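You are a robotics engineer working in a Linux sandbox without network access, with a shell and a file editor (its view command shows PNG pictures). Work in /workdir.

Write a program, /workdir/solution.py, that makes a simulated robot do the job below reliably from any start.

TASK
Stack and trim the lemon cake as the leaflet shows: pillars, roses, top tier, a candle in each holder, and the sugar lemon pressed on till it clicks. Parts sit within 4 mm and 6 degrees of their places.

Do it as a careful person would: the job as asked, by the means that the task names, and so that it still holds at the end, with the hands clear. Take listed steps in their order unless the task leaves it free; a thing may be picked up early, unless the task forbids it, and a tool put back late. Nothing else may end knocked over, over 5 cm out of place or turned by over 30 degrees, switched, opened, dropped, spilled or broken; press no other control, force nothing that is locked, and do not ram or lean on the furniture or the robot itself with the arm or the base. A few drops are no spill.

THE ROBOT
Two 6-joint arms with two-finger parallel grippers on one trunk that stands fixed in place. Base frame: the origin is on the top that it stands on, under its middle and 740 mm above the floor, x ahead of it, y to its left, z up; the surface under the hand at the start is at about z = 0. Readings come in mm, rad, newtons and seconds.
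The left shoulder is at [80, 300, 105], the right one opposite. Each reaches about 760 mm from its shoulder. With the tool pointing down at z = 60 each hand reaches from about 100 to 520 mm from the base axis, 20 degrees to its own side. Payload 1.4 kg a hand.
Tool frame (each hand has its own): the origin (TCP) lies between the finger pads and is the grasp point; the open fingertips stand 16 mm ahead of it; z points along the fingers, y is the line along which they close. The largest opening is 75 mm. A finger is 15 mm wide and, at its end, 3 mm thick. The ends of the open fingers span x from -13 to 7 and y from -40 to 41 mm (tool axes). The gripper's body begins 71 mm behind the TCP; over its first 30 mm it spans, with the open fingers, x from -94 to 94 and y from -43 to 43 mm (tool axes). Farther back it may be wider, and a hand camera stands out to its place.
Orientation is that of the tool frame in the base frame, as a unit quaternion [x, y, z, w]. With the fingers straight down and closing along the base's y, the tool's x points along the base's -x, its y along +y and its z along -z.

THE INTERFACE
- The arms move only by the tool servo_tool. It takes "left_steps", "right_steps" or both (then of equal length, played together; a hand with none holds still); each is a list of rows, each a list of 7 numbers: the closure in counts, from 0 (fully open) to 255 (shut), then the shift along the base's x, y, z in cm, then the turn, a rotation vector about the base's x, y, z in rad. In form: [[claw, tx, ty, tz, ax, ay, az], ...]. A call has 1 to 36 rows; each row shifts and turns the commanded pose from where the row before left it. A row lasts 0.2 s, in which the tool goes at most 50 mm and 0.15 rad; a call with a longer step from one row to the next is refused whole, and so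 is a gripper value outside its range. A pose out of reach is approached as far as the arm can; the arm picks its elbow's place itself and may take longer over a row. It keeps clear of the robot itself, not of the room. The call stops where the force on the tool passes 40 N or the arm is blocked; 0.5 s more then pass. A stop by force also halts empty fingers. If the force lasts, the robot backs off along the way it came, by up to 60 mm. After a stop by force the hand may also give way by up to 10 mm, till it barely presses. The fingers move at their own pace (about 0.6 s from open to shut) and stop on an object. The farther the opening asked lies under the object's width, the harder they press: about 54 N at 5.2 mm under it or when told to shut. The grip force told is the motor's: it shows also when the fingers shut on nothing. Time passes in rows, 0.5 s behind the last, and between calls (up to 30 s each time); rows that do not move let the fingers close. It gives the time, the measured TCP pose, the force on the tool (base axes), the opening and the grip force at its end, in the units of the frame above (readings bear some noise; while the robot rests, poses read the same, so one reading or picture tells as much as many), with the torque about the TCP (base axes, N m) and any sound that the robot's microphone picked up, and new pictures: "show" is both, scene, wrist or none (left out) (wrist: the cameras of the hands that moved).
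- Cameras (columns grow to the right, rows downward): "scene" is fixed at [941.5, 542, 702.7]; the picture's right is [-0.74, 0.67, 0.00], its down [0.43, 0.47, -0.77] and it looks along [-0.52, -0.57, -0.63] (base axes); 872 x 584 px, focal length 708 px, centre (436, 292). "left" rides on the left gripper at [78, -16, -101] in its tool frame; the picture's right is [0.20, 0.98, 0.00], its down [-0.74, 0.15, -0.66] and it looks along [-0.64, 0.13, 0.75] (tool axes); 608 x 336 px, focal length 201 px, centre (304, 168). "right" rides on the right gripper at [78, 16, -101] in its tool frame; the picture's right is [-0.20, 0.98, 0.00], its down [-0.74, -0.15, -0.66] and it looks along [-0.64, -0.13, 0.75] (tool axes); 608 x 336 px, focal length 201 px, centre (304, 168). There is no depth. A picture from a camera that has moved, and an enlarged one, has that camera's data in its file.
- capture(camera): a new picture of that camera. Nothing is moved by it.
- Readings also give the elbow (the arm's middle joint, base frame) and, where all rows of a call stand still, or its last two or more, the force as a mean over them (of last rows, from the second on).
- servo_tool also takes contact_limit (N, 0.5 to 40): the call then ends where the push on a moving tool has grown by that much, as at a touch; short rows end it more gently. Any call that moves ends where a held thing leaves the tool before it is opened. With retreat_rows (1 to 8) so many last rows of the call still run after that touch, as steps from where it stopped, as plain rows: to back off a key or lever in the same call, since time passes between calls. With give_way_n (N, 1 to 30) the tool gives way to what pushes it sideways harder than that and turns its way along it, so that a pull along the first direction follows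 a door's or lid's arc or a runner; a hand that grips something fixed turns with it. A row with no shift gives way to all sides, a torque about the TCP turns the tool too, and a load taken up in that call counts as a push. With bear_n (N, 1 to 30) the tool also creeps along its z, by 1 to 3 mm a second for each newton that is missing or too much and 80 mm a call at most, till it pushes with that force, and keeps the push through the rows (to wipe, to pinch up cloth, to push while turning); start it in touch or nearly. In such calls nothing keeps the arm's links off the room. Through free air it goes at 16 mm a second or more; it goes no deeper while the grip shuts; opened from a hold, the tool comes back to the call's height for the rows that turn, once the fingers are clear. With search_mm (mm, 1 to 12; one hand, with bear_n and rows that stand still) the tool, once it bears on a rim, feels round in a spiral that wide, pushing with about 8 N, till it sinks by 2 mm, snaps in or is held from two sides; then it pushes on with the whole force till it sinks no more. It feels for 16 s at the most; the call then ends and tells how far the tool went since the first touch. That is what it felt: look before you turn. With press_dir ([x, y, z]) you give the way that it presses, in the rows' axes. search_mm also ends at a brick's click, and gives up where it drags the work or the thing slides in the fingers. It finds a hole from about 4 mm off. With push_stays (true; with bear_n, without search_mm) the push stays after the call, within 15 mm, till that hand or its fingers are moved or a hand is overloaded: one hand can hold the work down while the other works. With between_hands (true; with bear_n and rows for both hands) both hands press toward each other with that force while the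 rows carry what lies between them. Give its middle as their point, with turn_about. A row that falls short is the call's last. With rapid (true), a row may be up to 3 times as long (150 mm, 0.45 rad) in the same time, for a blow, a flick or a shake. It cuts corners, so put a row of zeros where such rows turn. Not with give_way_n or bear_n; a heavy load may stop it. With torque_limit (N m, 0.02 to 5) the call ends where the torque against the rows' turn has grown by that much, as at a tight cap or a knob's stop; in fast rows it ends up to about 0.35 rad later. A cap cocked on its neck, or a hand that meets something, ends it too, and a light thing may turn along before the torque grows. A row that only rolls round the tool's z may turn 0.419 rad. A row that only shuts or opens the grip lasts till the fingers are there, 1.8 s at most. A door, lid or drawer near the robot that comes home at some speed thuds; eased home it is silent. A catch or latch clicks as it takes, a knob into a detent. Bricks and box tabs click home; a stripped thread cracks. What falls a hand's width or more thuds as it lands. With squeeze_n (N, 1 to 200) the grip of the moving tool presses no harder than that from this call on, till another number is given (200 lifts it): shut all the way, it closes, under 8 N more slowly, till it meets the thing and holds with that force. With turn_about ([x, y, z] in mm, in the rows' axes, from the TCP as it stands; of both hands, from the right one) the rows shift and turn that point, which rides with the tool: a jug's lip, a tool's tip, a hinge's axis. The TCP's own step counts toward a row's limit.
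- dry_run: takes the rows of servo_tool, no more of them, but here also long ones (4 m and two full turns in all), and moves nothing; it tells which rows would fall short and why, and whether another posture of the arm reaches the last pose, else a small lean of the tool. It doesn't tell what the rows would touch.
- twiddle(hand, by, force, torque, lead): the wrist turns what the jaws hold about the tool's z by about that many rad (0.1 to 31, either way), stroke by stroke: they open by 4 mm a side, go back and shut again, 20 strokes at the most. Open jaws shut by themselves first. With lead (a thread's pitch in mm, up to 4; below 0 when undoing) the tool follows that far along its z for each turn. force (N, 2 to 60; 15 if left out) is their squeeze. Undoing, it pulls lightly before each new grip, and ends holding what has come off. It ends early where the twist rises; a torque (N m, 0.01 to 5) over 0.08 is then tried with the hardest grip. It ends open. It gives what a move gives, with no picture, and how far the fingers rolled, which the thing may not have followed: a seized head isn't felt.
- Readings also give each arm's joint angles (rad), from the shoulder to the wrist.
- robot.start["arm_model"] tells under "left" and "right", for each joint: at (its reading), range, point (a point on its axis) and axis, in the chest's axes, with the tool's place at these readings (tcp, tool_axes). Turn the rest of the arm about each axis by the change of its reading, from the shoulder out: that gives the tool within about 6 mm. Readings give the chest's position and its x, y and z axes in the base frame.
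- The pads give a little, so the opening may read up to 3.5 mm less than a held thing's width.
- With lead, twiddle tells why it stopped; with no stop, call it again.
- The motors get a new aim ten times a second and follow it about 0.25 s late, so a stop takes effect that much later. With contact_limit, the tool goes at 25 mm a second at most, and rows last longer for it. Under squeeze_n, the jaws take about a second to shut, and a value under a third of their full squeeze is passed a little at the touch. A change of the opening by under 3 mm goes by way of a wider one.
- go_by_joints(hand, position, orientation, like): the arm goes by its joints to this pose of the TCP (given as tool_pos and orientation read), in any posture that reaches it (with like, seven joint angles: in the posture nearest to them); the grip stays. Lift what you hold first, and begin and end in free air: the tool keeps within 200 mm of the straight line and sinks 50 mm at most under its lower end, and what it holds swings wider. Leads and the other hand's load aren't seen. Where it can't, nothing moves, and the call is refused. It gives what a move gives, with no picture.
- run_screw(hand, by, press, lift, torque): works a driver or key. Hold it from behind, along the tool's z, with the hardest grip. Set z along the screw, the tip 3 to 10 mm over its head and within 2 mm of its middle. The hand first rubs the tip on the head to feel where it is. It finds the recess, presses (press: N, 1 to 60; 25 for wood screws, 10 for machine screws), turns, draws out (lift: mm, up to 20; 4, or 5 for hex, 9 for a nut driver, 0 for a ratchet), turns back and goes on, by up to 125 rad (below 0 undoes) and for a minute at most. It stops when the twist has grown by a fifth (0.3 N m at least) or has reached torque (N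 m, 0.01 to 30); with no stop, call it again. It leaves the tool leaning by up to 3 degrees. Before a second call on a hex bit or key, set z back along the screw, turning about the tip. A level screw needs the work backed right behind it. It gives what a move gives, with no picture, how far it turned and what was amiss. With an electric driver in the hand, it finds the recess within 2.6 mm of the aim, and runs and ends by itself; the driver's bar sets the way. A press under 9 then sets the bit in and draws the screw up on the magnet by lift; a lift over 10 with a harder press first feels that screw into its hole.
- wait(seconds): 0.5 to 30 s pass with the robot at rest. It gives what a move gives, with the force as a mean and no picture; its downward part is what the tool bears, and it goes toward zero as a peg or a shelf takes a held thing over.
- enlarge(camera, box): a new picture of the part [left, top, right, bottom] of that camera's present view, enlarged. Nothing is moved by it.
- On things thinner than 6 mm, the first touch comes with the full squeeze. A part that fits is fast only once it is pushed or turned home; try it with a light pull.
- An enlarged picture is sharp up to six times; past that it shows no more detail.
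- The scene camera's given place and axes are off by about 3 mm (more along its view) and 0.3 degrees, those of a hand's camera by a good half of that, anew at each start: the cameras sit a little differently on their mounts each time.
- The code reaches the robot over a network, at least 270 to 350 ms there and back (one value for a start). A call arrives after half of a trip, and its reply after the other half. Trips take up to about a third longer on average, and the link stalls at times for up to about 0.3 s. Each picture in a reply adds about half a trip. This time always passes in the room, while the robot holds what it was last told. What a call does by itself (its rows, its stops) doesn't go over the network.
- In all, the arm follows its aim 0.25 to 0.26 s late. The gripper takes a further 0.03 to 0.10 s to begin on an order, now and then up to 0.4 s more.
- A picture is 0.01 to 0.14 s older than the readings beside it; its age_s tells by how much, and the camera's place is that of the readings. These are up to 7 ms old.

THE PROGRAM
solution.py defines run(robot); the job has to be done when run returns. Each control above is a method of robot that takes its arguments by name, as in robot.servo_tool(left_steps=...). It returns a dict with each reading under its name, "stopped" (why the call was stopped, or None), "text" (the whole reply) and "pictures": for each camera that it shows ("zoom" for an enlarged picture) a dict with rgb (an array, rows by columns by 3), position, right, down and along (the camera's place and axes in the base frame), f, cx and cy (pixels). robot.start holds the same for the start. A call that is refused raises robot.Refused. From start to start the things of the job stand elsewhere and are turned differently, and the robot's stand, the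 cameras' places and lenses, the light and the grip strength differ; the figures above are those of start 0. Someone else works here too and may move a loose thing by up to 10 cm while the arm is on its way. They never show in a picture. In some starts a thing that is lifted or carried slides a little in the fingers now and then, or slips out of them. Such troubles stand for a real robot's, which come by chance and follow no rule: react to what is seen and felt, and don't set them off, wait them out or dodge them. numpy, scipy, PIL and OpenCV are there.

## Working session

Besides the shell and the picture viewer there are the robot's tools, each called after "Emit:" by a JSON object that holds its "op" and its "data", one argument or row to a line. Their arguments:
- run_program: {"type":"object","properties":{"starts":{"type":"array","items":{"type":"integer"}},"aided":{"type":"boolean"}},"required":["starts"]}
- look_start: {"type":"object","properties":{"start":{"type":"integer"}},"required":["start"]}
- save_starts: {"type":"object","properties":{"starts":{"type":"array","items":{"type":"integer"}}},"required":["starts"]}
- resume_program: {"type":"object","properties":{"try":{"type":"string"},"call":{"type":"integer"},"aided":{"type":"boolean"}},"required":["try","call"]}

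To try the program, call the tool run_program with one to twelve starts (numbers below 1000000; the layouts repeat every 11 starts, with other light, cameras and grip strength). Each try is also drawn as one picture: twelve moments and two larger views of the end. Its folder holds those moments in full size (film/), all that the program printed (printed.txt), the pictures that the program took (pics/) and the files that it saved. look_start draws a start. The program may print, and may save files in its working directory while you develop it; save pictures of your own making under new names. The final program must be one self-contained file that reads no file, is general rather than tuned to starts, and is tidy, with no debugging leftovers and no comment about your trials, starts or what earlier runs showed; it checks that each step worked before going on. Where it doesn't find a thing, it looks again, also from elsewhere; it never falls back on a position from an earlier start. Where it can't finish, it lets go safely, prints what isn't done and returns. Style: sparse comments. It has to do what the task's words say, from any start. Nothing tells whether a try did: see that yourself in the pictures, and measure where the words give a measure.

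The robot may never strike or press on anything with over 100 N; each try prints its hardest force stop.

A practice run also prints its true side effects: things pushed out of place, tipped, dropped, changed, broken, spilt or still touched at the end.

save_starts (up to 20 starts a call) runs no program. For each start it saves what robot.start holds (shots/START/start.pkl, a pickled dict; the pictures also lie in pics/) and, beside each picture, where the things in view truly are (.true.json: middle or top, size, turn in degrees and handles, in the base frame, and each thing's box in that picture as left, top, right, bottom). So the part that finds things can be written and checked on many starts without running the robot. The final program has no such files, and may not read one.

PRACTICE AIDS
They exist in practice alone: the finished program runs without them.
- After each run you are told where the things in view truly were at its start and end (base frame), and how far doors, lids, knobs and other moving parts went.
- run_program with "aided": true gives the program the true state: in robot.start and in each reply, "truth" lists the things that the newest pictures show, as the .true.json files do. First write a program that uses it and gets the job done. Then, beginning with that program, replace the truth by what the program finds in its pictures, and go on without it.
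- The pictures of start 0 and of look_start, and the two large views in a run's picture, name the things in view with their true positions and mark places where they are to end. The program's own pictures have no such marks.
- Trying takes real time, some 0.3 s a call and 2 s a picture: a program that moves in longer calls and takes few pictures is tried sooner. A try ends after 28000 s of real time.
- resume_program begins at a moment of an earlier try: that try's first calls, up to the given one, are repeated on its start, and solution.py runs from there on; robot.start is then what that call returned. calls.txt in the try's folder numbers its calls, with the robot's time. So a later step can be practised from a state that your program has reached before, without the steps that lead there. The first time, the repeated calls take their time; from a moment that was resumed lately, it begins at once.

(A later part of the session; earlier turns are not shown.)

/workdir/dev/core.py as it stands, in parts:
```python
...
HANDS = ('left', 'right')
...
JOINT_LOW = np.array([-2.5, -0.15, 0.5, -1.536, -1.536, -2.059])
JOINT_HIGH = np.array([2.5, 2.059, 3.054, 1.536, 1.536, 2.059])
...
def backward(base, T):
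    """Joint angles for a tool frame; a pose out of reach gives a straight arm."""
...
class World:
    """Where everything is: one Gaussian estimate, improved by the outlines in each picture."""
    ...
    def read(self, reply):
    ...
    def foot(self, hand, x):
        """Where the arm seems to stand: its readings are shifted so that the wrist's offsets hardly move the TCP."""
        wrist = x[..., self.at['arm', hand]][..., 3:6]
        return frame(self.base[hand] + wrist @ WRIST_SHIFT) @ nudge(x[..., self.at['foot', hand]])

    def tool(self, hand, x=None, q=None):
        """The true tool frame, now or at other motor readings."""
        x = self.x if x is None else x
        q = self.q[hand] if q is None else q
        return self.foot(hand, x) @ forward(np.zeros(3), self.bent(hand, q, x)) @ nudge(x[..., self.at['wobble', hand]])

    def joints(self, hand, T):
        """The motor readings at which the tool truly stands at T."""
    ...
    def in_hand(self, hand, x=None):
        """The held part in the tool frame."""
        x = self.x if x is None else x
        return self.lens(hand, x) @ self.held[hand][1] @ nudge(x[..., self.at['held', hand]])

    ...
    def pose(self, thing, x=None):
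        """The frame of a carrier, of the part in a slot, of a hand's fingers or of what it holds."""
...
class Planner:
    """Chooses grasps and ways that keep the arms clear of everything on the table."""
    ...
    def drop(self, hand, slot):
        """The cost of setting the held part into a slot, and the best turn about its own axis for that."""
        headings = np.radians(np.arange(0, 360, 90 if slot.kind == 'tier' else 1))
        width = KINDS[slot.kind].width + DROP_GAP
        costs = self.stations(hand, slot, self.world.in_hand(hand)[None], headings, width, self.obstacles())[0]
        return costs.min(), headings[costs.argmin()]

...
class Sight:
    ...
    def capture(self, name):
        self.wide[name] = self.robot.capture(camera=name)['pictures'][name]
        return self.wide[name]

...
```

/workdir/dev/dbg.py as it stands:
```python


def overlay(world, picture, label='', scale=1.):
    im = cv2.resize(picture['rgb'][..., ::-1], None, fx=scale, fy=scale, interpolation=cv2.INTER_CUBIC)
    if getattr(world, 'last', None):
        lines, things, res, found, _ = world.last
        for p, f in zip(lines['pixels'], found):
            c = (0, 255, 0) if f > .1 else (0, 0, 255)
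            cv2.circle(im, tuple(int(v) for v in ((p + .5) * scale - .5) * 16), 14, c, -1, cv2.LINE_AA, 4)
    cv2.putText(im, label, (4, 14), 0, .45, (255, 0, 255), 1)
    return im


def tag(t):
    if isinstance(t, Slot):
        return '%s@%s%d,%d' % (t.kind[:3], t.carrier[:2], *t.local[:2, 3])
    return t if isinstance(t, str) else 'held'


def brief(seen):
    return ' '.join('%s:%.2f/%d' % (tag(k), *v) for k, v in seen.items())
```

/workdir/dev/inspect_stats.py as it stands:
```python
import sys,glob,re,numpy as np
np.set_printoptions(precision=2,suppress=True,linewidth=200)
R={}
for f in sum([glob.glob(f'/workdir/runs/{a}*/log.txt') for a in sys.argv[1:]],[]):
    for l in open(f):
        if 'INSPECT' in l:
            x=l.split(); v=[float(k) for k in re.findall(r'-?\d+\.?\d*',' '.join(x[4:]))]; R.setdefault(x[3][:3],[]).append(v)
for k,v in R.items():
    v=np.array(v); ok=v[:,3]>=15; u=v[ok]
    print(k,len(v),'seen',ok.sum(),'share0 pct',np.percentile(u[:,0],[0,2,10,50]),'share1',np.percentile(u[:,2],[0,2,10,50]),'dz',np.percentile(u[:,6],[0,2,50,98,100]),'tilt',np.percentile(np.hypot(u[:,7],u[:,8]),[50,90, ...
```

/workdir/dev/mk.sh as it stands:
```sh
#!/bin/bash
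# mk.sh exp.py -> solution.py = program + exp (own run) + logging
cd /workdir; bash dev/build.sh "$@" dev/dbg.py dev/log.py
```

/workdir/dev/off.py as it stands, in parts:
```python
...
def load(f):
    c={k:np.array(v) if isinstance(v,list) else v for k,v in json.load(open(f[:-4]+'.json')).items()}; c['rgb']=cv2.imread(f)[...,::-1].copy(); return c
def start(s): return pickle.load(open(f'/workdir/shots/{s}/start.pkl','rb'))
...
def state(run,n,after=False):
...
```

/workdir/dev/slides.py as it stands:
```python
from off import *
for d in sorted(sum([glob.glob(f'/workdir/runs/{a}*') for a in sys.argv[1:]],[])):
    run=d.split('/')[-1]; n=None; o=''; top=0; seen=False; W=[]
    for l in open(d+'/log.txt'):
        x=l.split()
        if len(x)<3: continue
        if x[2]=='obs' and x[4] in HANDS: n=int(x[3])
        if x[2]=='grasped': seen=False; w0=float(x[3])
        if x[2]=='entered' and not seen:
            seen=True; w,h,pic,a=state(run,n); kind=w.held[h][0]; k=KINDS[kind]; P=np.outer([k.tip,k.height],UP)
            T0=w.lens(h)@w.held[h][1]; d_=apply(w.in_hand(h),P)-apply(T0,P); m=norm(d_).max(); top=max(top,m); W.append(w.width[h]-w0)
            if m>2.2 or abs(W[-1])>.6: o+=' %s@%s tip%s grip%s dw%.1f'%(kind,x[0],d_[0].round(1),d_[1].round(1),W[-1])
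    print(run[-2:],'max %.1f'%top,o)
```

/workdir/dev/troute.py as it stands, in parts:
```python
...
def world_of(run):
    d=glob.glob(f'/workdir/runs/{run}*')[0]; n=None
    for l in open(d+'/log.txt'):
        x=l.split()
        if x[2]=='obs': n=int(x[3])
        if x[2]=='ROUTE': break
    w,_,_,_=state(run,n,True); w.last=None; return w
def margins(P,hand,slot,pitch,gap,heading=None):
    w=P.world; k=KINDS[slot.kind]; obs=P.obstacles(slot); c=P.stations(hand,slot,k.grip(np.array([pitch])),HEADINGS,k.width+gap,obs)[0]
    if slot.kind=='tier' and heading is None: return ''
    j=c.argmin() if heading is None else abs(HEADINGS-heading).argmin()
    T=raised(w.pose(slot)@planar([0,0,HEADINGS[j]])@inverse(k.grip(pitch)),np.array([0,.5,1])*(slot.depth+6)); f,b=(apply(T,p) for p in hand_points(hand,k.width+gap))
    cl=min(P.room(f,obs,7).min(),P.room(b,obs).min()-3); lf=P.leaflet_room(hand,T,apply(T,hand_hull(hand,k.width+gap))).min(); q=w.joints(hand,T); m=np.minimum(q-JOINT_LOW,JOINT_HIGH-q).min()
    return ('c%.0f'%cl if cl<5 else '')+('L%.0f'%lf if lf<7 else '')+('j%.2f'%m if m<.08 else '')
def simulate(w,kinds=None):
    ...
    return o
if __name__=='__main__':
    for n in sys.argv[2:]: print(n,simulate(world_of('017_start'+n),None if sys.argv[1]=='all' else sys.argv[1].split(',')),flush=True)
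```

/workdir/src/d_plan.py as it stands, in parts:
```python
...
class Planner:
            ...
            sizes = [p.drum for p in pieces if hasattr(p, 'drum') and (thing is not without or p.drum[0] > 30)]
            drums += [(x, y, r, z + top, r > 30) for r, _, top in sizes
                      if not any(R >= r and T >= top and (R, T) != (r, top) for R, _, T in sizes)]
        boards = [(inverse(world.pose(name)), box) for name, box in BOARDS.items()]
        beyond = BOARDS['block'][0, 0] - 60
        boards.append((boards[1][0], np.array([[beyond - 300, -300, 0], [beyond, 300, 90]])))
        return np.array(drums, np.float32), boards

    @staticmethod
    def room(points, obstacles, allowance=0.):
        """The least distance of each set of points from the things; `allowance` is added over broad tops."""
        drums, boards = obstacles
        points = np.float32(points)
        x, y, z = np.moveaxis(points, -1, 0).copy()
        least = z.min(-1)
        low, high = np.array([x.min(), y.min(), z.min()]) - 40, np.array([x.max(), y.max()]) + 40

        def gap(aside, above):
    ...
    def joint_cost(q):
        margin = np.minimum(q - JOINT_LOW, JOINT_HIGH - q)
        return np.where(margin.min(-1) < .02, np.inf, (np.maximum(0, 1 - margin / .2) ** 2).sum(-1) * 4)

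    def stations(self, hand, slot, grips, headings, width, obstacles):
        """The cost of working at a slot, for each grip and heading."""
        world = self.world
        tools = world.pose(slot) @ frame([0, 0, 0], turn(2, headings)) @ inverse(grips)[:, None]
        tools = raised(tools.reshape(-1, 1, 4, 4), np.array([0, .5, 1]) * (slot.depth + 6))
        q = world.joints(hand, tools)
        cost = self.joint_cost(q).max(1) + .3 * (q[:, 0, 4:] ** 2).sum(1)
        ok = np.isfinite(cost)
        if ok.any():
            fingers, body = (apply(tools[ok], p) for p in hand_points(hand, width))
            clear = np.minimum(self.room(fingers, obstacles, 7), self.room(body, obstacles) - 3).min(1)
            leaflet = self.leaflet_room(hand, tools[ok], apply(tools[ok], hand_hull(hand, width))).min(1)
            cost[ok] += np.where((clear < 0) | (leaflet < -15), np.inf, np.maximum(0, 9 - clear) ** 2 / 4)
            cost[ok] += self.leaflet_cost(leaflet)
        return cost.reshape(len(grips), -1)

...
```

View /workdir/v/a.png

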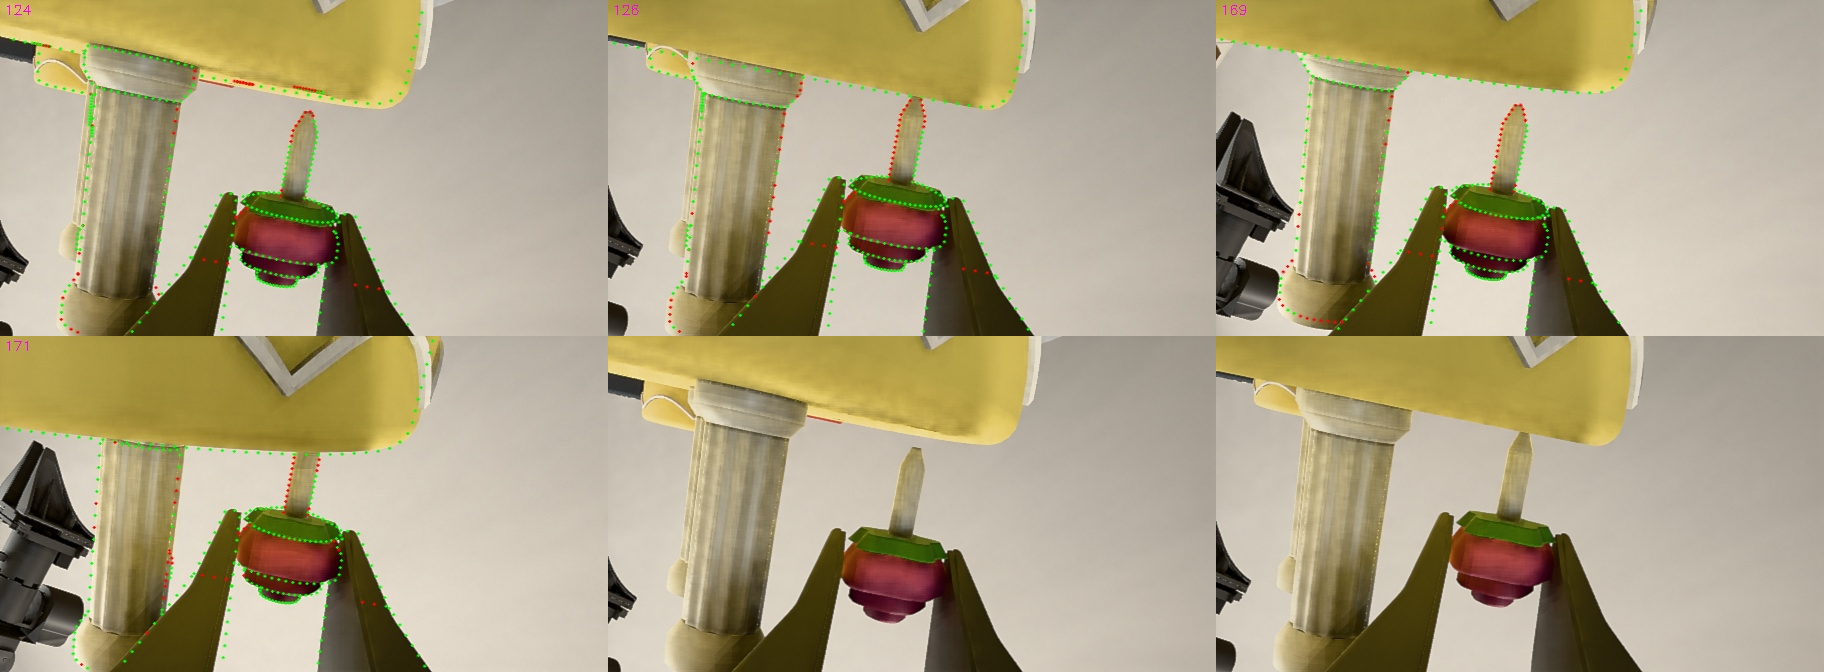

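```bash
cd /workdir; cat > solution.py <<'E'
import cv2
def run(robot):
    r = robot.capture(camera='left')
    for t in r['truth'] if isinstance(r['truth'], list) else r['truth']['things']:
        if 'tier' in t['name'] or ('rose' in t['name'] and t['centre'][2] > 50) or 'pillar' in t['name']: print({k: v for k, v in t.items() if k not in ('box', 'boxes')})
    p = robot.enlarge(camera='scene', box=[380, 230, 560, 351])['pictures']['zoom']
    cv2.imwrite('z0.png', p['rgb'][..., ::-1])
E
cd dev; python - <<'E'
from off import *
for n in (124,126):
    w,_,_,_=state('020_start56',n,True); T=w.pose(('held','left')); print('rose mid',(T@[0,0,0,1])[:3],'axis',T[:3,2],'tip',(T@[0,0,-18,1])[:3],'cake',w.x[w.at['cake']]*[1,1,57.3],'tool z',w.tool('left')[:3,2])
    print([w.pose(s)[:2,3] for s in w.goal['rose']]); print([w.pose(s)[:2,3] for s in w.goal['pillar']]); print(np.sqrt(np.diag(w.P)[w.at['held','left']]), w.x[w.at['held','left']])
E
```

```text
rose mid [567.9   92.02  87.6 ] axis [-0.  0.  1.] tip [567.93  91.93  69.6 ] cake [502.19  66.05  82.1 ] tool z [ 0.02 -0.92 -0.4 ]
[array([511.82, 135.38]), array([446.96, 109.06]), array([437.32,  39.72]), array([492.55,  -3.29]), array([557.41,  23.04]), array([567.05,  92.37])]
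[array([478.06,  97.96]), array([470.28,  41.93]), array([526.31,  34.14]), array([534.09,  90.17])]
[0.12 0.48 0.11 0.01 0.01 0.  ] [-0.13  0.13 -0.14  0.02 -0.01 -0.  ]
rose mid [567.53  90.8   84.  ] axis [-0.01  0.01  1.  ] tip [567.65  90.61  66.  ] cake [502.11  65.73  82.01] tool z [ 0.02 -0.92 -0.39]
[array([511.85, 135.05]), array([446.94, 108.83]), array([437.2 ,  39.51]), array([492.37,  -3.58]), array([557.27,  22.64]), array([567.01,  91.96])]
[array([478.03,  97.68]), array([470.16,  41.66]), array([526.18,  33.79]), array([534.05,  89.81])]
[0.11 0.46 0.11 0.01 0.   0.  ] [-0.13  0.13 -0.14  0.02 -0.01 -0.  ]
```

Emit:
{"op": "resume_program", "data": {
  "try": "020_start56",
  "call": 239,
  "aided": true
}}

```text
start 56: the program ran to its end; ended at 386 s after 2 calls; force stops 0; side effects: ck rose4 is still touched; picture: runs/024_start56/film.png
truly, at the start (base frame, mm): bottom cake tier middle [501.0, 70.0, 33.0], turned 79.0 degrees; cake pillar middle [448.0, -232.0, 49.0], turned 92.0 degrees; cake pillar middle [446.0, -177.0, 49.0], turned 92.0 degrees; cake pillar middle [388.0, -234.0, 49.0], turned 92.0 degrees; cake pillar middle [386.0, -179.0, 49.0], turned 92.0 degrees; sugar rose middle [514.0, 294.0, 25.0], turned 81.0 degrees; sugar rose middle [525.0, 363.0, 25.0], turned 81.0 degrees; sugar rose middle [537.0, 432.0, 25.0], turned 81.0 degrees; sugar rose middle [465.0, 302.0, 25.0], turned 81.0 degrees; sugar rose middle [476.0, 371.0, 25.0], turned 81.0 degrees; sugar rose middle [487.0, 440.0, 25.0], turned 81.0 degrees; top cake tier middle [461.0, -337.0, 82.0], turned 92.0 degrees; candle holder middle [410.0, 299.0, 22.0], turned 81.0 degrees; cake candle middle [361.0, 307.0, 38.0], turned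 81.0 degrees; candle holder middle [419.0, 353.0, 22.0], turned 81.0 degrees; cake candle middle [370.0, 361.0, 38.0], turned 81.0 degrees
truly, at the end (base frame, mm): bottom cake tier middle [501.0, 70.0, 33.0], turned 79.0 degrees; cake pillar middle [479.0, 103.0, 79.0], turned 107.0 degrees; cake pillar middle [524.0, 37.0, 79.0], turned 177.0 degrees; cake pillar middle [468.0, 48.0, 79.0], turned -155.0 degrees; cake pillar middle [535.0, 92.0, 79.0], turned 129.0 degrees; sugar rose middle [514.0, 294.0, 25.0], turned 81.0 degrees; sugar rose middle [525.0, 363.0, 25.0], turned 81.0 degrees; sugar rose middle [537.0, 432.0, 25.0], turned 81.0 degrees; sugar rose middle [465.0, 302.0, 25.0], turned 81.0 degrees; sugar rose middle [568.0, 90.0, 84.0], turned -25.0 degrees; sugar rose middle [487.0, 440.0, 25.0], turned 81.0 degrees; top cake tier middle [461.0, -337.0, 82.0], turned 92.0 degrees; candle holder middle [410.0, 299.0, 22.0], turned 81.0 degrees; cake candle middle [361.0, 307.0, 38.0], turned 81.0 degrees; candle holder middle [419.0, 353.0, 22.0], turned 81.0 degrees; cake candle middle [370.0, 361.0, 38.0], turned 81.0 degrees
{'name': 'bottom cake tier', 'centre': [501.0, 70.0, 33.0], 'size': [210.0, 210.0, 66.0], 'yaw': 79.0, 'tilt': 0, 'foot_top_z': [0.0, 66.0]}
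{'name': 'cake pillar', 'centre': [479.0, 103.0, 79.0], 'size': [21.0, 21.0, 85.0], 'yaw': 107.0, 'tilt': 0, 'foot_top_z': [36.0, 121.0]}
{'name': 'cake pillar', 'centre': [524.0, 37.0, 79.0], 'size': [21.0, 21.0, 85.0], 'yaw': 177.0, 'tilt': 0, 'foot_top_z': [36.0, 121.0]}
{'name': 'cake pillar', 'centre': [468.0, 48.0, 79.0], 'size': [21.0, 21.0, 85.0], 'yaw': -155.0, 'tilt': 0, 'foot_top_z': [36.0, 121.0]}
{'name': 'cake pillar', 'centre': [535.0, 92.0, 79.0], 'size': [21.0, 21.0, 85.0], 'yaw': 129.0, 'tilt': 0, 'foot_top_z': [36.0, 121.0]}
{'name': 'sugar rose', 'centre': [568.0, 90.0, 84.0], 'size': [24.0, 24.0, 36.0], 'yaw': -25.0, 'tilt': 1, 'foot_top_z': [66.0, 102.0]}
{'name': 'top cake tier', 'centre': [461.0, -337.0, 82.0], 'size': [116.0, 116.0, 90.0], 'yaw': 92.0, 'tilt': 0, 'foot_top_z': [37.0, 127.0]}
```

```bash
cd /workdir/dev; cat > hist.py <<'E'
from off import *
run,a,b=sys.argv[1],int(sys.argv[2]),int(sys.argv[3]); d=glob.glob(f'/workdir/runs/{run}*')[0]; w=World(start(0)); n=None
for l in open(d+'/log.txt'):
    x=l.split()
    if len(x)<3 or not a<=int(x[0])<=b: continue
    if x[2]=='obs': n=int(x[3]); W=pickle.load(open(f'{d}/s{n:03d}.pkl','rb')); h=x[4]; surprise=x[5]
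    elif x[2] in('look','ACROSS','pin'):
        k=w.at['cake']; print(x[0],n,x[2],*x[3:8],'a',surprise,'cake',W[5][k]*[1,1,57.3],'sd',np.sqrt(np.diag(W[0]['P'])[k])*[1,1,57.3],'wob',W[5][w.at['wobble',h]]*[1,1,1,1e3,1e3,1e3] if h in HANDS else '')
    elif x[2] in('hover','entered','ROUTE','TROUBLE','home'): print('      ',*x[2:])
E
python hist.py 020_start56 200 262 | cut -c1-170
```

```text
Traceback (most recent call last):
  File "/workdir/dev/hist.py", line 5, in <module>
    if len(x)<3 or not a<=int(x[0])<=b: continue
                          ~~~^^^^^^
ValueError: invalid literal for int() with base 10: '[-0.09'
```

```bash
cd /workdir/dev; sed -i 's/if len(x)<3 or not a/if len(x)<3 or not x[0].isdigit() or not a/' hist.py; python hist.py 020_start56 200 262 | cut -c1-170
```

```text
       entered [ 0.2 0.31 -0.25] [0.8 0.1 1.2]
202 104 look left 0.97 116.00 0.87 86.00 a 1.7 cake [500.18  71.08  78.53] sd [2.3  2.29 0.12] wob [-0.68  0.14  0.37  1.5  -5.82  1.32]
       home 0.10
       ROUTE rose left 19.15 65.00 ros@ca70,0 ros@ca35,-60
208 107 look left 0.95 303.00 0.00 0 a 2.2 cake [500.26  71.06  78.54] sd [2.3  2.29 0.12] wob [ 0.18 -0.25  0.75  5.73  1.16  2.23]
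210 108 look left 0.91 236.00 0.00 0 a 3.0 cake [500.22  71.04  78.54] sd [2.3  2.29 0.12] wob [ 0.01 -0.09  0.06  9.45  7.19  0.18]
214 109 look left 0.85 160.00 0.00 0 a 1.6 cake [500.2   71.03  78.54] sd [2.3  2.29 0.12] wob [ 0.08  0.32  0.07  7.43  2.17 -0.43]
219 111 look left 0.74 54.00 0.96 118.00 a 4.0 cake [500.43  71.1   78.53] sd [2.3  2.29 0.12] wob [-0.15 -1.9   0.5  -7.97 -4.55 -2.18]
221 113 look left 0.27 177.00 0.92 132.00 a 5.3 cake [500.39  71.06  78.54] sd [2.29 2.28 0.12] wob [-1.45 -1.18  0.02  1.33 -3.95 10.99]
221 114 look left 0.87 183.00 0.92 132.00 a 3.9 cake [501.23  69.74  78.64] sd [3.04 3.04 1.15] wob [ 2.73 -7.45  1.79 -3.46 -4.78 -6.08]
225 116 look left 0.48 192.00 0.91 131.00 a 6.1 cake [500.74  71.18  78.82] sd [2.45 2.68 0.24] wob [  0.57  -5.43   0.59 -10.6   -9.45  -5.02]
225 117 look left 0.57 175.00 0.91 131.00 a 2.9 cake [502.08  69.5   79.77] sd [3.16 3.35 1.17] wob [ -1.12  -3.47  -0.73 -12.55  -0.98  -9.53]
225 118 look left 0.78 167.00 0.91 131.00 a 3.1 cake [501.75  65.45  81.78] sd [5.57 5.67 2.87] wob [ -2.27  -1.84  -2.74 -21.67  -8.73  25.43]
       hover [0.83 3.17 1.3 ]
229 120 look left 0.73 169.00 0.87 131.00 a 4.1 cake [501.93  67.19  81.9 ] sd [2.49 3.91 0.73] wob [ -0.73  -1.41  -2.06  -4.91 -13.54  18.65]
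       hover [-1.73 -0.55 -1.07]
233 122 look left 0.73 167.00 0.89 131.00 a 3.5 cake [501.79  66.45  82.01] sd [2.39 2.63 0.24] wob [ -0.42  -1.25  -1.5   -0.77 -10.91  17.51]
       hover [-1.21 0.94 -2.28]
237 124 look left 0.73 169.00 0.89 131.00 a 3.9 cake [502.19  66.05  82.1 ] sd [2.39 2.57 0.2 ] wob [ -0.04  -1.07  -0.83  -6.66 -12.48  12.44]
       hover [ 0.88 -0.44 0.1 ]
       entered [ 0.54 -1.72 5.12] [ 2.4 -0.1 2.7]
240 126 look left 0.80 111.00 0.80 128.00 a 2.9 cake [502.11  65.73  82.01] sd [2.38 2.53 0.19] wob [ -0.77  -0.88  -0.93  -4.54 -10.36  11.12]
242 128 look left 0.72 170.00 0.87 129.00 a 3.3 cake [502.24  65.35  82.02] sd [2.38 2.51 0.18] wob [ -0.12  -0.99  -0.7   -2.53 -10.47  12.43]
243 130 ACROSS 0.00 0 [ 0.24 -0.26 a 0.5 cake [502.47  65.11  81.99] sd [2.38 2.48 0.17] wob 
247 131 look left 0.77 170.00 0.84 128.00 a 3.9 cake [502.27  65.02  82.01] sd [2.38 2.48 0.17] wob [ -0.15  -0.77  -0.72  -3.51 -16.22  10.23]
       hover [-0.14 0.8 -0.28]
251 133 look left 0.87 119.00 0.84 128.00 a 1.6 cake [502.29  65.01  81.98] sd [2.37 2.47 0.17] wob [ -0.2   -0.68  -0.63  -2.04 -16.5    7.47]
       hover [ 1.16 -0.8 0.38]
255 135 look left 0.82 109.00 0.81 125.00 a 1.4 cake [502.36  64.81  81.96] sd [2.37 2.46 0.17] wob [ -0.1   -0.78  -0.6   -2.   -15.04   8.7 ]
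       hover [-1.26 0.54 -3.64]
259 137 look left 0.69 174.00 0.86 128.00 a 2.3 cake [502.34  64.67  81.93] sd [2.37 2.44 0.16] wob [  0.01  -0.56  -0.54  -2.85 -17.16   6.41]
       hover [0.05 0.73 1.47]
       entered [ 1.24 -1.08 4.31] [0.1 0.2 2.4]
262 139 look left 0.84 106.00 0.84 122.00 a 3.9 cake [502.2   64.73  81.96] sd [2.36 2.44 0.16] wob [ -0.88  -0.02  -0.7   -1.91 -15.02   1.32]
```

```bash
cd /workdir/dev; python hist.py 020_start56 425 490 | cut -c1-150; awk '$1>=440 && $1<=490' ../runs/020_start56/log.txt | grep -A1 "SLID" | grep -v obs | tr -d '\n' | cut -c1-600; python - <<'E'
from off import *
d='/workdir/runs/020_start56/'
for l in open(d+'/log.txt'):
    x=l.split()
    if len(x)>4 and x[2]=='obs' and x[4]=='right' and 440<int(x[0])<490 and int(x[3])%4==0:
        w,_,_,_=state('020_start56',int(x[3]),True); print(x[0],w.q['right'],backward(w.base['right'],w.tool('right')))
E
```

```text
426 238 look left 0.96 172.00 0.99 84.00 a 2.8 cake [504.29  71.63  81.67] sd [2.33 2.35 0.16] wob [ -3.15  -0.9    1.93 -31.62   5.46 -39.58]
       home 0.16
       ROUTE rose right 16.27 65.00 ros@ca-34,60 ros@ca-35,-60
433 241 look right 0.91 429.00 0.00 0 a 12.8 cake [506.26  70.46  80.72] sd [2.33 2.35 0.16] wob [ -0.7   -3.99   2.53 -14.28  -2.08 -12.56]
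435 242 look right 0.92 391.00 0.00 0 a 8.6 cake [506.56  70.3   80.51] sd [2.31 2.32 0.14] wob [ -1.22  -4.39   2.15 -29.32   6.19 -12.63]
442 243 look right 0.91 230.00 0.00 0 a 3.6 cake [506.55  70.31  80.48] sd [2.3  2.32 0.14] wob [ -0.83  -3.73   1.88 -29.35   4.47 -12.29]
447 245 look right 0.86 217.00 0.99 128.00 a 6.2 cake [505.51  70.03  80.48] sd [2.3  2.32 0.14] wob [ 0.32 -3.04 -0.61  3.8  -5.39 -3.55]
449 247 look right 0.83 223.00 0.94 132.00 a 2.2 cake [505.47  70.04  80.5 ] sd [2.28 2.31 0.13] wob [ 0.25 -1.48 -0.28  6.52  1.09  1.45]
453 249 look right 0.85 289.00 0.94 133.00 a 2.4 cake [505.46  70.02  80.49] sd [2.28 2.3  0.13] wob [ 0.72 -1.27  0.01  2.78  0.66 -0.12]
       hover [ 1.05 -0.14 -0.36]
457 251 look right 0.90 287.00 0.92 132.00 a 1.9 cake [505.43  70.02  80.49] sd [2.28 2.3  0.13] wob [ 0.4  -1.23 -0.06  1.46  3.24  0.47]
       hover [ 0.09 -0.51 -1.01]
       entered [1.48 1.67 4.91] [-0.3 -0.4 1.6]
460 253 look right 0.88 248.00 0.86 131.00 a 3.2 cake [505.4   69.98  80.48] sd [2.28 2.3  0.13] wob [-0.46 -1.34  0.04  0.83 -0.96  3.26]
462 255 look right 0.86 281.00 0.91 131.00 a 1.9 cake [505.38  70.    80.48] sd [2.28 2.3  0.13] wob [ 0.02 -1.26  0.06 -0.35  0.3   4.16]
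463 257 ACROSS 0.73 81.00 [-1.02 -1.35 -1.07 a 6.3 cake [504.07  70.21  80.5 ] sd [2.28 2.3  0.13] wob 
466 258 look right 0.89 286.00 0.90 131.00 a 3.5 cake [504.09  70.19  80.52] sd [2.27 2.28 0.13] wob [ 0.39 -0.99 -0.16 -1.07 -3.23  6.92]
       hover [0.3 0.19 0.64]
       entered [0.81 1.57 4.71] [1.1 0.1 2. ]
469 260 look right 0.90 184.00 0.83 126.00 a 1.7 cake [504.1   70.19  80.52] sd [2.27 2.28 0.13] wob [-0.07 -1.05 -0.25 -0.45 -2.48  4.85]
471 262 look right 0.91 242.00 0.85 131.00 a 2.3 cake [504.1   70.19  80.52] sd [2.27 2.28 0.13] wob [ 0.48 -0.84 -0.21 -1.41 -1.59  4.82]
472 264 ACROSS 1.00 85.00 [-0.03 5.97 2.92 a 4.2 cake [503.92  70.23  80.5 ] sd [2.27 2.28 0.13] wob 
476 265 look right 0.83 286.00 0.82 131.00 a 3.7 cake [503.89  70.24  80.48] sd [2.27 2.28 0.13] wob [ 0.46 -0.52 -0.24  3.78  2.43 -0.22]
477 267 ACROSS 0.97 87.00 [-0.06 3.13 2.94 a 3.0 cake [503.82  70.27  80.48] sd [2.27 2.28 0.13] wob 
       hover [ 0.4 -1.48 1.62]
481 268 look right 0.87 258.00 0.78 130.00 a 5.1 cake [503.82  70.25  80.46] sd [2.27 2.28 0.12] wob [ 0.21 -0.1  -0.1   3.28 -8.14  4.18]
482 270 ACROSS 0.97 87.00 [-0.01 1.22 2.84 a 2.6 cake [503.78  70.27  80.47] sd [2.27 2.28 0.12] wob 
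       hover [-0.33 1.96 0.68]
486 271 look right 0.86 289.00 0.80 130.00 a 4.6 cake [503.78  70.28  80.46] sd [2.27 2.28 0.12] wob [ 0.8  -0.34 -0.31  4.93 -3.76  0.78]
487 273 ACROSS 0.93 88.00 [-0.17 2.18 3.28 a 2.8 cake [503.71  70.29  80.46] sd [2.27 2.28 0.12] wob 
       TROUBLE the rose slid in the fingers
 476   703 SLID [[-0.86 -0.09 -3.68]-- 481   708 SLID [[-0.59 -1.17  0.27]-- 486   712 SLID [[-0.47 -1.45 -0.05]
449 [ 0.38  0.83  1.03  0.51  0.93 -0.73] [ 0.37  0.83  1.03  0.51  0.94 -0.72]
457 [ 0.38  0.83  1.07  0.45  0.94 -0.73] [ 0.37  0.84  1.05  0.47  0.96 -0.72]
462 [ 0.37  0.82  1.09  0.42  0.95 -0.72] [ 0.37  0.82  1.08  0.44  0.96 -0.71]
469 [ 0.37  0.81  1.17  0.28  0.98 -0.68] [ 0.36  0.81  1.17  0.29  1.   -0.66]
481 [ 0.37  0.82  1.12  0.38  0.97 -0.71] [ 0.36  0.81  1.14  0.36  0.98 -0.68]
486 [ 0.37  0.83  1.08  0.44  0.95 -0.73] [ 0.36  0.82  1.1   0.43  0.96 -0.72]
```

```bash
cd /workdir/dev; python hist.py 020_start59 335 436 | cut -c1-150 | grep -v "ACROSS" | awk 'NR<8 || /hover|entered|TROUBLE|ROUTE/ || NR%3==0'; python - <<'E'
from off import *
d='/workdir/runs/020_start59/'
for l in open(d+'/log.txt'):
    x=l.split()
    if len(x)>4 and x[2]=='obs' and x[4]=='left' and 360<int(x[0])<432 and int(x[3])%8==0:
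        w,_,_,_=state('020_start59',int(x[3]),True); print(x[0],x[3],w.q['left'],backward(w.base['left'],w.tool('left')))
    if len(x)>4 and x[2]=='obs': n=int(x[3])
w,_,_,_=state('020_start59',n,True); P=Planner(w); print(w.in_hand('left')); print([(tag(s),P.drop('left',s)[0]) for s in w.goal['rose']])
E
```

```text
336 185 look left 0.94 251.00 0.00 0 a 2.3 cake [487.31 -42.63  72.71] sd [2.44 2.33 0.12] wob [ 0.81  0.15 -0.28  0.51  2.7   5.38]
338 186 look left 0.94 256.00 0.00 0 a 1.2 cake [487.31 -42.67  72.71] sd [2.44 2.32 0.12] wob [ 0.43  0.3  -0.17  1.71 -0.39  1.79]
343 187 look left 0.87 126.00 0.00 0 a 1.2 cake [487.28 -42.72  72.72] sd [2.44 2.32 0.12] wob [ 0.57  0.27 -0.25  2.86 -1.28  2.56]
348 189 look left 0.84 50.00 0.93 119.00 a 3.2 cake [487.28 -42.55  72.71] sd [2.44 2.32 0.12] wob [-0.79  0.2   0.19 -6.24 -5.18 -1.42]
350 191 look left 0.54 297.00 0.89 127.00 a 4.4 cake [487.19 -42.6   72.69] sd [2.43 2.31 0.12] wob [  0.85   0.42  -0.26 -14.11   1.04   2.32]
350 192 look left 0.87 293.00 0.89 127.00 a 2.5 cake [488.66 -44.36  72.89] sd [3.15 3.06 1.15] wob [ 1.49 -1.77 -0.93 -2.26  4.37  8.44]
354 194 look left 0.91 213.00 0.87 127.00 a 4.7 cake [490.16 -43.61  72.13] sd [2.82 2.74 0.42] wob [ 1.84 -0.88 -0.55 -1.68  1.    7.28]
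       hover [ 0.52 -0.48 4.25]
358 196 look left 0.83 178.00 0.83 123.00 a 5.4 cake [492.64 -44.37  71.68] sd [2.63 2.63 0.23] wob [ 1.31 -0.67 -0.14  2.81 -0.63  9.07]
       hover [-3.47 0.94 -2.1 ]
       hover [-7.32 -1.22 -5.53]
       hover [-10.44 3.08 -4.95]
       entered [-7.81 1.1 6.44] [ 1.5 2.5 12. ]
371 205 look left 0.80 91.00 0.87 105.00 a 3.6 cake [496.4  -47.96  72.09] sd [2.83 2.85 0.4 ] wob [ -2.12  -0.79  -1.72   3.67 -10.49  10.87]
       hover [-0.12 -2.84 -4.54]
380 210 look left 0.64 90.00 0.89 111.00 a 1.3 cake [495.06 -47.92  71.77] sd [2.66 2.71 0.35] wob [-1.09 -0.49 -0.7   0.63 -9.8   5.53]
       hover [ 0.19 -1.73 -3.23]
       hover [-0.47 -0.74 -3.36]
       hover [ 6.7 -3.78 -3.5 ]
       entered [ 4.66 -1.99 4.38] [ 1.3 -0.5 5.7]
393 219 look left 0.96 81.00 0.85 110.00 a 3.5 cake [489.43 -44.63  72.33] sd [2.68 2.72 0.38] wob [-0.65  0.82  1.04 -1.27 -5.33  3.34]
       hover [ 4.37 1.07 -3.34]
402 224 look left 0.92 86.00 0.88 94.00 a 2.6 cake [488.51 -44.59  71.91] sd [2.64 2.63 0.34] wob [-0.67  0.9   0.93 -3.01 -3.7   2.88]
       hover [-0.51 2.66 -7.56]
       hover [-0.44 2.77 -8.66]
       hover [-1.35 -0.41 -2.87]
       entered [-1.66 -1.66 4.9 ] [ 2.2 -0.2 1.8]
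420 235 look left 0.94 80.00 0.84 95.00 a 2.3 cake [488.6  -44.81  71.86] sd [2.58 2.54 0.3 ] wob [ 0.77  0.54  0.93 -2.33 -1.21  0.88]
       hover [-1.19 -1.14 -3.09]
       hover [-0.51 0.44 -0.52]
       entered [-0.31 -0.9 4.67] [1.4 0.7 2.1]
429 241 look left 0.95 85.00 0.82 98.00 a 2.3 cake [488.34 -45.38  71.83] sd [2.54 2.48 0.27] wob [ 0.2   0.64  0.36 -1.8   0.31 -1.32]
       TROUBLE the rose does not go in
       TROUBLE there is no room to set the rose down
       TROUBLE there is no room to set the rose down
       TROUBLE there is no room to set the rose down
366 200 [-0.34  1.23  0.37  1.03 -1.23  1.  ] [-0.32  1.3   0.24  1.18 -1.28  1.05]
376 208 [-0.36  1.16  0.5   0.87 -1.17  0.92] [-0.34  1.29  0.24  1.07 -1.22  0.96]
388 216 [-0.34  1.1   0.63  0.75 -1.21  0.91] [-0.32  1.3   0.24  1.01 -1.26  0.93]
402 224 [-0.33  0.97  0.93  0.49 -1.25  0.82] [-0.31  1.04  0.8   0.62 -1.29  0.85]
415 232 [-0.33  0.96  0.98  0.4  -1.29  0.77] [-0.31  1.02  0.85  0.54 -1.33  0.8 ]
427 240 [-0.32  0.94  1.09  0.17 -1.33  0.67] [-0.3   1.    0.97  0.32 -1.37  0.71]
[[ 0.03  0.09 -1.   10.6 ]
 [ 0.97 -0.26  0.   -0.06]
 [-0.26 -0.96 -0.1  12.04]
 [ 0.    0.    0.    1.  ]]
[('ros@ca70,0', np.float64(inf)), ('ros@ca35,60', np.float64(inf)), ('ros@ca-34,60', np.float64(inf)), ('ros@ca-70,0', np.float64(inf)), ('ros@ca-35,-60', np.float64(inf)), ('ros@ca35,-60', np.float64(inf))]
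```

```bash
cd /workdir; python - <<'E'
s=open('src/d_plan.py').read()
old=s[s.index("    @staticmethod\n    def joint_cost"):s.index("    def stations(")]
new='''    def joint_cost(self, hand, q):
        """The cost of nearness to the joints' ends, both as the motors read and as the arm truly stands."""
        both = np.stack([q, backward(self.world.base[hand], self.world.tool(hand, q=q))])
        margin = np.minimum(both - JOINT_LOW, JOINT_HIGH - both).min(0)
        return np.where(margin.min(-1) < .04, np.inf, (np.maximum(0, 1 - margin / .22) ** 2).sum(-1) * 6)

'''
s=s.replace(old,new).replace("self.joint_cost(q)","self.joint_cost(hand, q)")
open('src/d_plan.py','w').write(s)
s=open('dev/troute.py').read()
s=s.replace("q=w.joints(hand,T); m=np.minimum(q-JOINT_LOW,JOINT_HIGH-q).min()","q=np.array([w.joints(hand,T),backward(w.base[hand],T)]); m=np.minimum(q-JOINT_LOW,JOINT_HIGH-q).min()")
s=s[:s.index("if __name__")]+'''def calibrated(w,off):
    for h in HANDS:
        w.x[w.at['arm',h]]=0; w.x[w.at['foot',h]]=0; w.x[w.at['wobble',h]]=0; w.x[w.at['arm',h].start+3]=off
    return w
if __name__=='__main__':
    for n in sys.argv[2:]:
        n,*off=n.split(':'); w=world_of('020_start'+n)
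        print(n,*off,simulate(calibrated(w,float(off[0])) if off else w,None if sys.argv[1]=='all' else sys.argv[1].split(',')).replace(' | pil |','').replace('| tie | hol | can | lem',''),flush=True)
'''
open('dev/troute.py','w').write(s)
E
bash dev/mk.sh; cd dev; python - <<'E'
from troute import *
for d in sorted(glob.glob('/workdir/runs/020*')+glob.glob('/workdir/runs/019*')):
    w=world_of(d.split('/')[-1]); print(d[-2:],*['%.0f/%.0f'%(w.x[w.at['arm',h]][3]*1000,w.foot(h,w.x)[0,3]-60) for h in HANDS],end=' | ')
E
echo; (timeout 560 python troute.py all 56 59 55:.075 56:.075 58:.075 59:.075 60:.075 > /tmp/r1.txt & timeout 560 python troute.py all 61:.075 73:.075 63:.075 64:.075 57:.075 65:.075 > /tmp/r2.txt; wait); cat /tmp/r1.txt /tmp/r2.txt
```

```text
44 1/0 -24/-7 | 45 59/17 2/4 | 46 -17/-5 12/2 | 47 14/3 -22/-4 | 48 42/10 49/12 | 49 -55/-13 68/17 | 50 -17/-4 22/6 | 51 9/4 -18/-3 | 52 -17/-2 32/8 | 53 47/12 38/9 | 54 35/8 18/6 | 62 8/3 -20/-5 | 55 3/2 -27/-9 | 56 55/14 -4/-1 | 57 -18/-4 8/5 | 58 15/5 -15/-4 | 59 46/11 55/15 | 60 -57/-12 68/20 | 61 -16/-4 20/5 | 63 -24/-5 34/10 | 64 45/11 34/9 | 65 36/8 11/3 | 73 10/4 -20/-6 | 
56  | pil l60[L6>] r60 r55~ l35 r55 | ros l50(24)[>c0L4] l30(22)~ r65(16)[>c3] l25 l55 l30 l30 | tie r65 | hol l50 l40 l45 l35 | can l50 l40 l45 l35 | lem r65
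59  | pil r50 r35 r50 r40 | ros l55(21)~ r50(14)[>c2] l40(22)~ r70(17)[>c3] l55~ r40 l30 l55 l40 | tie r45 | hol l45~ r45 l45~ r45 l45 l45 | can l55 l60 l45 l45 | lem r50
55 .075  | pil r50~ l45 r50 r60 r45 | ros l45(23)~ r55(17)[j0.08>c2] l40(18)[>c3L2] l45~ r40 l25 l45 l30 | tie r55 | hol l55 l55 l35 l40 | can l50 l50 l40 l45 | lem r60
56 .075  | pil l60[L6>] r60 r55~ l35 r55 | ros l50(24)[>c0L4] l30(22)~ r65(16)[>c3] l25 l55 l30 l30 | tie r65 | hol l50 l40 l45 l35 | can l50 l40 l45 l35 | lem r65
58 .075  | pil r45~ l40 r50 r65[>L7] r45 | ros l40[>c3] l50[>c3] l30 l40[>c5] l30 l40 | tie r55 | hol l45 l40 l45 l35 | can l50 l45 l50 l40 | lem r60
59 .075  | pil r50 r35 r50 r40 | ros l55(22)~ r50(14)[>c2] l40(23)~ r70(17)[>c3] l55~ r40 l30 l55 l40 | tie r45 | hol l45~ r45 l45~ r45 l45 l45 | can l55 l60 l50 l45 | lem r50
60 .075  | pil r50 r40 r40 r30 | ros l50(21)~ r60(15)[>c2] l40(24)~ l70(19)[>c2] l50~ r40 l40 l50~ r40 l50 | tie r40 | hol l55~ r45 l55~ r40 l50 l50[>L5] | can l55~ r50 l55~ r50 l55 l60 | lem r55
61 .075  | pil r55 r45 r50 r40 | ros l30(29)~ l65(24)[>c0] l55(14)[>c2] l30(17)~ r40[c3L7>] l30 l40(12)[>L2] l30 | tie r50 | hol l55 l55 l40 l40 | can l50 l50 l40 l40 | lem r60
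73 .075  | pil r45 r35 r40 r35 | ros l45(27)~ r40(21)[>c3L1] l50(22)~ l60(16)[>c2] l45~ r40 l50 l45~ r40 l45 | tie r40 | hol l55~ r60 l55~ r40 l55[c5L5>] l50(14)[>L2] | can l55~ r50 l55~ r40 l55 l55 | lem r50
63 .075  | pil r45 r35 r35 r25 | ros l45(19)~ r50(16)[L6>c3] l40(20)~ l70(14)[>c3] l45~ r35 l40 l45~ r40 l40 | tie r35 | hol l55[>L6] l45~ r45 l45 l55 | can l60 l50~ r45 l50 l55 | lem r45
64 .075  | pil r45 r60[>L5] r40 r45 | ros l25(20)~ l70(15)[>c3] l45~ r40 l55(13)[>c3] l45~ r40 l25 l45 | tie r50 | hol l45 l50 l35 l45 | can l50 l55 l40 l45 | lem r55
57 .075  | pil l60[L6>] r50 r50~ l25 r50 | ros l15 l20[>L4] l25 l30 l20[>c4j0.05] l40 | tie r65 | hol l25 l25 l30 l25 | can l30 l25 l30 l25 | lem r60
65 .075  | pil r50~ l35 r50 r60 r45 | ros l50[>c3] l15 l35 l25 l25 l25 | tie r55 | hol l30 l40 l25 l25 | can l35 l35 l30 l30 | lem r60
```

```bash
cd /workdir/dev; python slides.py 019 020 | cut -c1-260; grep -c "look .*" ../runs/020*/log.txt | tr '\n' ' ' | cut -c1-100; echo; for d in ../runs/020*; do awk -v d=${d: -2} '$3=="look" && $5<=.6 && $6>=25 {printf "%s@%s(%s) ", d,$1,$5}' $d/log.txt; done | cut -c1-900; echo; python inspect_stats.py 020 | tail -12 | cut -c1-200
```

```text
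44 max 3.0  pillar@115 tip[ 0.4 -2.6 -1.5] grip[-0.9 -0.2 -0.1] dw0.0
45 max 3.6  pillar@66 tip[-0.4 -0.1 -0.1] grip[-0.5  0.1  0.1] dw-0.8 tier@382 tip[ 1.7  0.5 -3.2] grip[ 1.6  0.9 -2.8] dw0.0
46 max 1.9 
47 max 3.4  pillar@112 tip[-0.5  2.3 -0. ] grip[-1.2 -0.   0.9] dw0.0 lemon@707 tip[ 1.7  0.2 -3. ] grip[ 1.7  0.5 -3. ] dw0.0
48 max 6.8  pillar@81 tip[ 0.5  0.5 -2.1] grip[-1.4  0.2 -0.7] dw0.0 holder@525 tip[5.7 2.8 2.2] grip[ 1.7 -0.5 -1.5] dw0.0
49 max 2.7  pillar@68 tip[ 0.8 -2.4 -0.9] grip[ 0.  -0.3 -0.2] dw-0.5 rose@175 tip[-0.2  0.6 -0.5] grip[-0.4  0.7 -0.4] dw-0.7
50 max 2.1 
51 max 1.7 
52 max 8.2  pillar@66 tip[-0.2 -2.2 -0.5] grip[-0.9 -0.2  0. ] dw0.0 holder@536 tip[5.9 0.6 5.6] grip[ 0.5 -0.1  0.6] dw0.0
53 max 2.3  tier@355 tip[ 1.1 -0.5  1.9] grip[1.2 0.5 1.8] dw0.0
54 max 2.5  pillar@83 tip[ 0.5  2.4 -0.5] grip[-0.8  0.1  1.1] dw0.0 lemon@596 tip[ 0.8  0.3 -2. ] grip[ 0.9  0.2 -2.1] dw0.0
62 max 1.8 
55 max 2.5  pillar@106 tip[-0.1 -2.4  0.2] grip[-0.3 -0.1  0.6] dw0.0 lemon@754 tip[-0.1  0.  -2.5] grip[-0.1  0.  -2.4] dw0.0
56 max 1.9 
57 max 2.3  pillar@43 tip[ 0.2  2.3 -0.5] grip[-0.3  0.2  0.5] dw0.0
58 max 2.0 
59 max 1.2 
60 max 2.7  lemon@886 tip[ 1.2  0.3 -2.3] grip[ 1.3  0.4 -2.4] dw0.0
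61 max 1.6 
63 max 1.5 
64 max 2.1 
65 max 2.2  pillar@67 tip[ 1.   0.1 -2. ] grip[-0.7 -0.3 -0.8] dw0.0
73 max 1.8 
../runs/020_start55/log.txt:186 ../runs/020_start56/log.txt:189 ../runs/020_start57/log.txt:160 ../r

56@221(0.27) 56@225(0.48) 56@225(0.57) 56@299(0.37) 56@335(0.32) 56@335(0.35) 56@335(0.36) 56@384(0.57) 59@209(0.45) 59@294(0.52) 59@350(0.54) 59@366(0.45) 59@388(0.60) 60@256(0.41) 60@266(0.36) 60@270(0.44) 

pil 224 seen 177 share0 pct [0.71 0.74 0.92 0.98] share1 [0.7  0.9  0.95 0.98] dz [-1.09 -0.46  0.26  1.62  1.84] tilt [1.03 2.67 3.69 4.12] xy 0.66
ros 270 seen 205 share0 pct [0.56 0.68 0.75 0.81] share1 [0.56 0.68 0.76 0.81] dz [-1.84 -1.26 -0.34  0.78  1.48] tilt [1.26 2.14 3.2  4.28] xy 0.64
tie 36 seen 36 share0 pct [0.84 0.87 0.9  0.95] share1 [0.83 0.85 0.9  0.95] dz [-1.14 -1.06  0.1   1.65  1.8 ] tilt [0.24 0.56 1.13 1.13] xy 1.23
hol 108 seen 106 share0 pct [0.41 0.52 0.68 0.92] share1 [0.47 0.56 0.66 0.94] dz [-0.53 -0.47 -0.02  0.49  0.56] tilt [0.62 1.04 1.36 1.45] xy 0.46
can 72 seen 72 share0 pct [0.91 0.92 0.95 1.  ] share1 [0.89 0.9  0.95 1.  ] dz [-1.59 -1.05 -0.38  0.54  0.61] tilt [0.21 0.36 0.56 0.65] xy 0.71
lem 9 seen 9 share0 pct [0.97 0.97 0.99 1.  ] share1 [0.97 0.97 0.99 1.  ] dz [-0.02 -0.02  0.42  0.84  0.85] tilt [0.98 1.11 1.16 1.17] xy 0.47
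```

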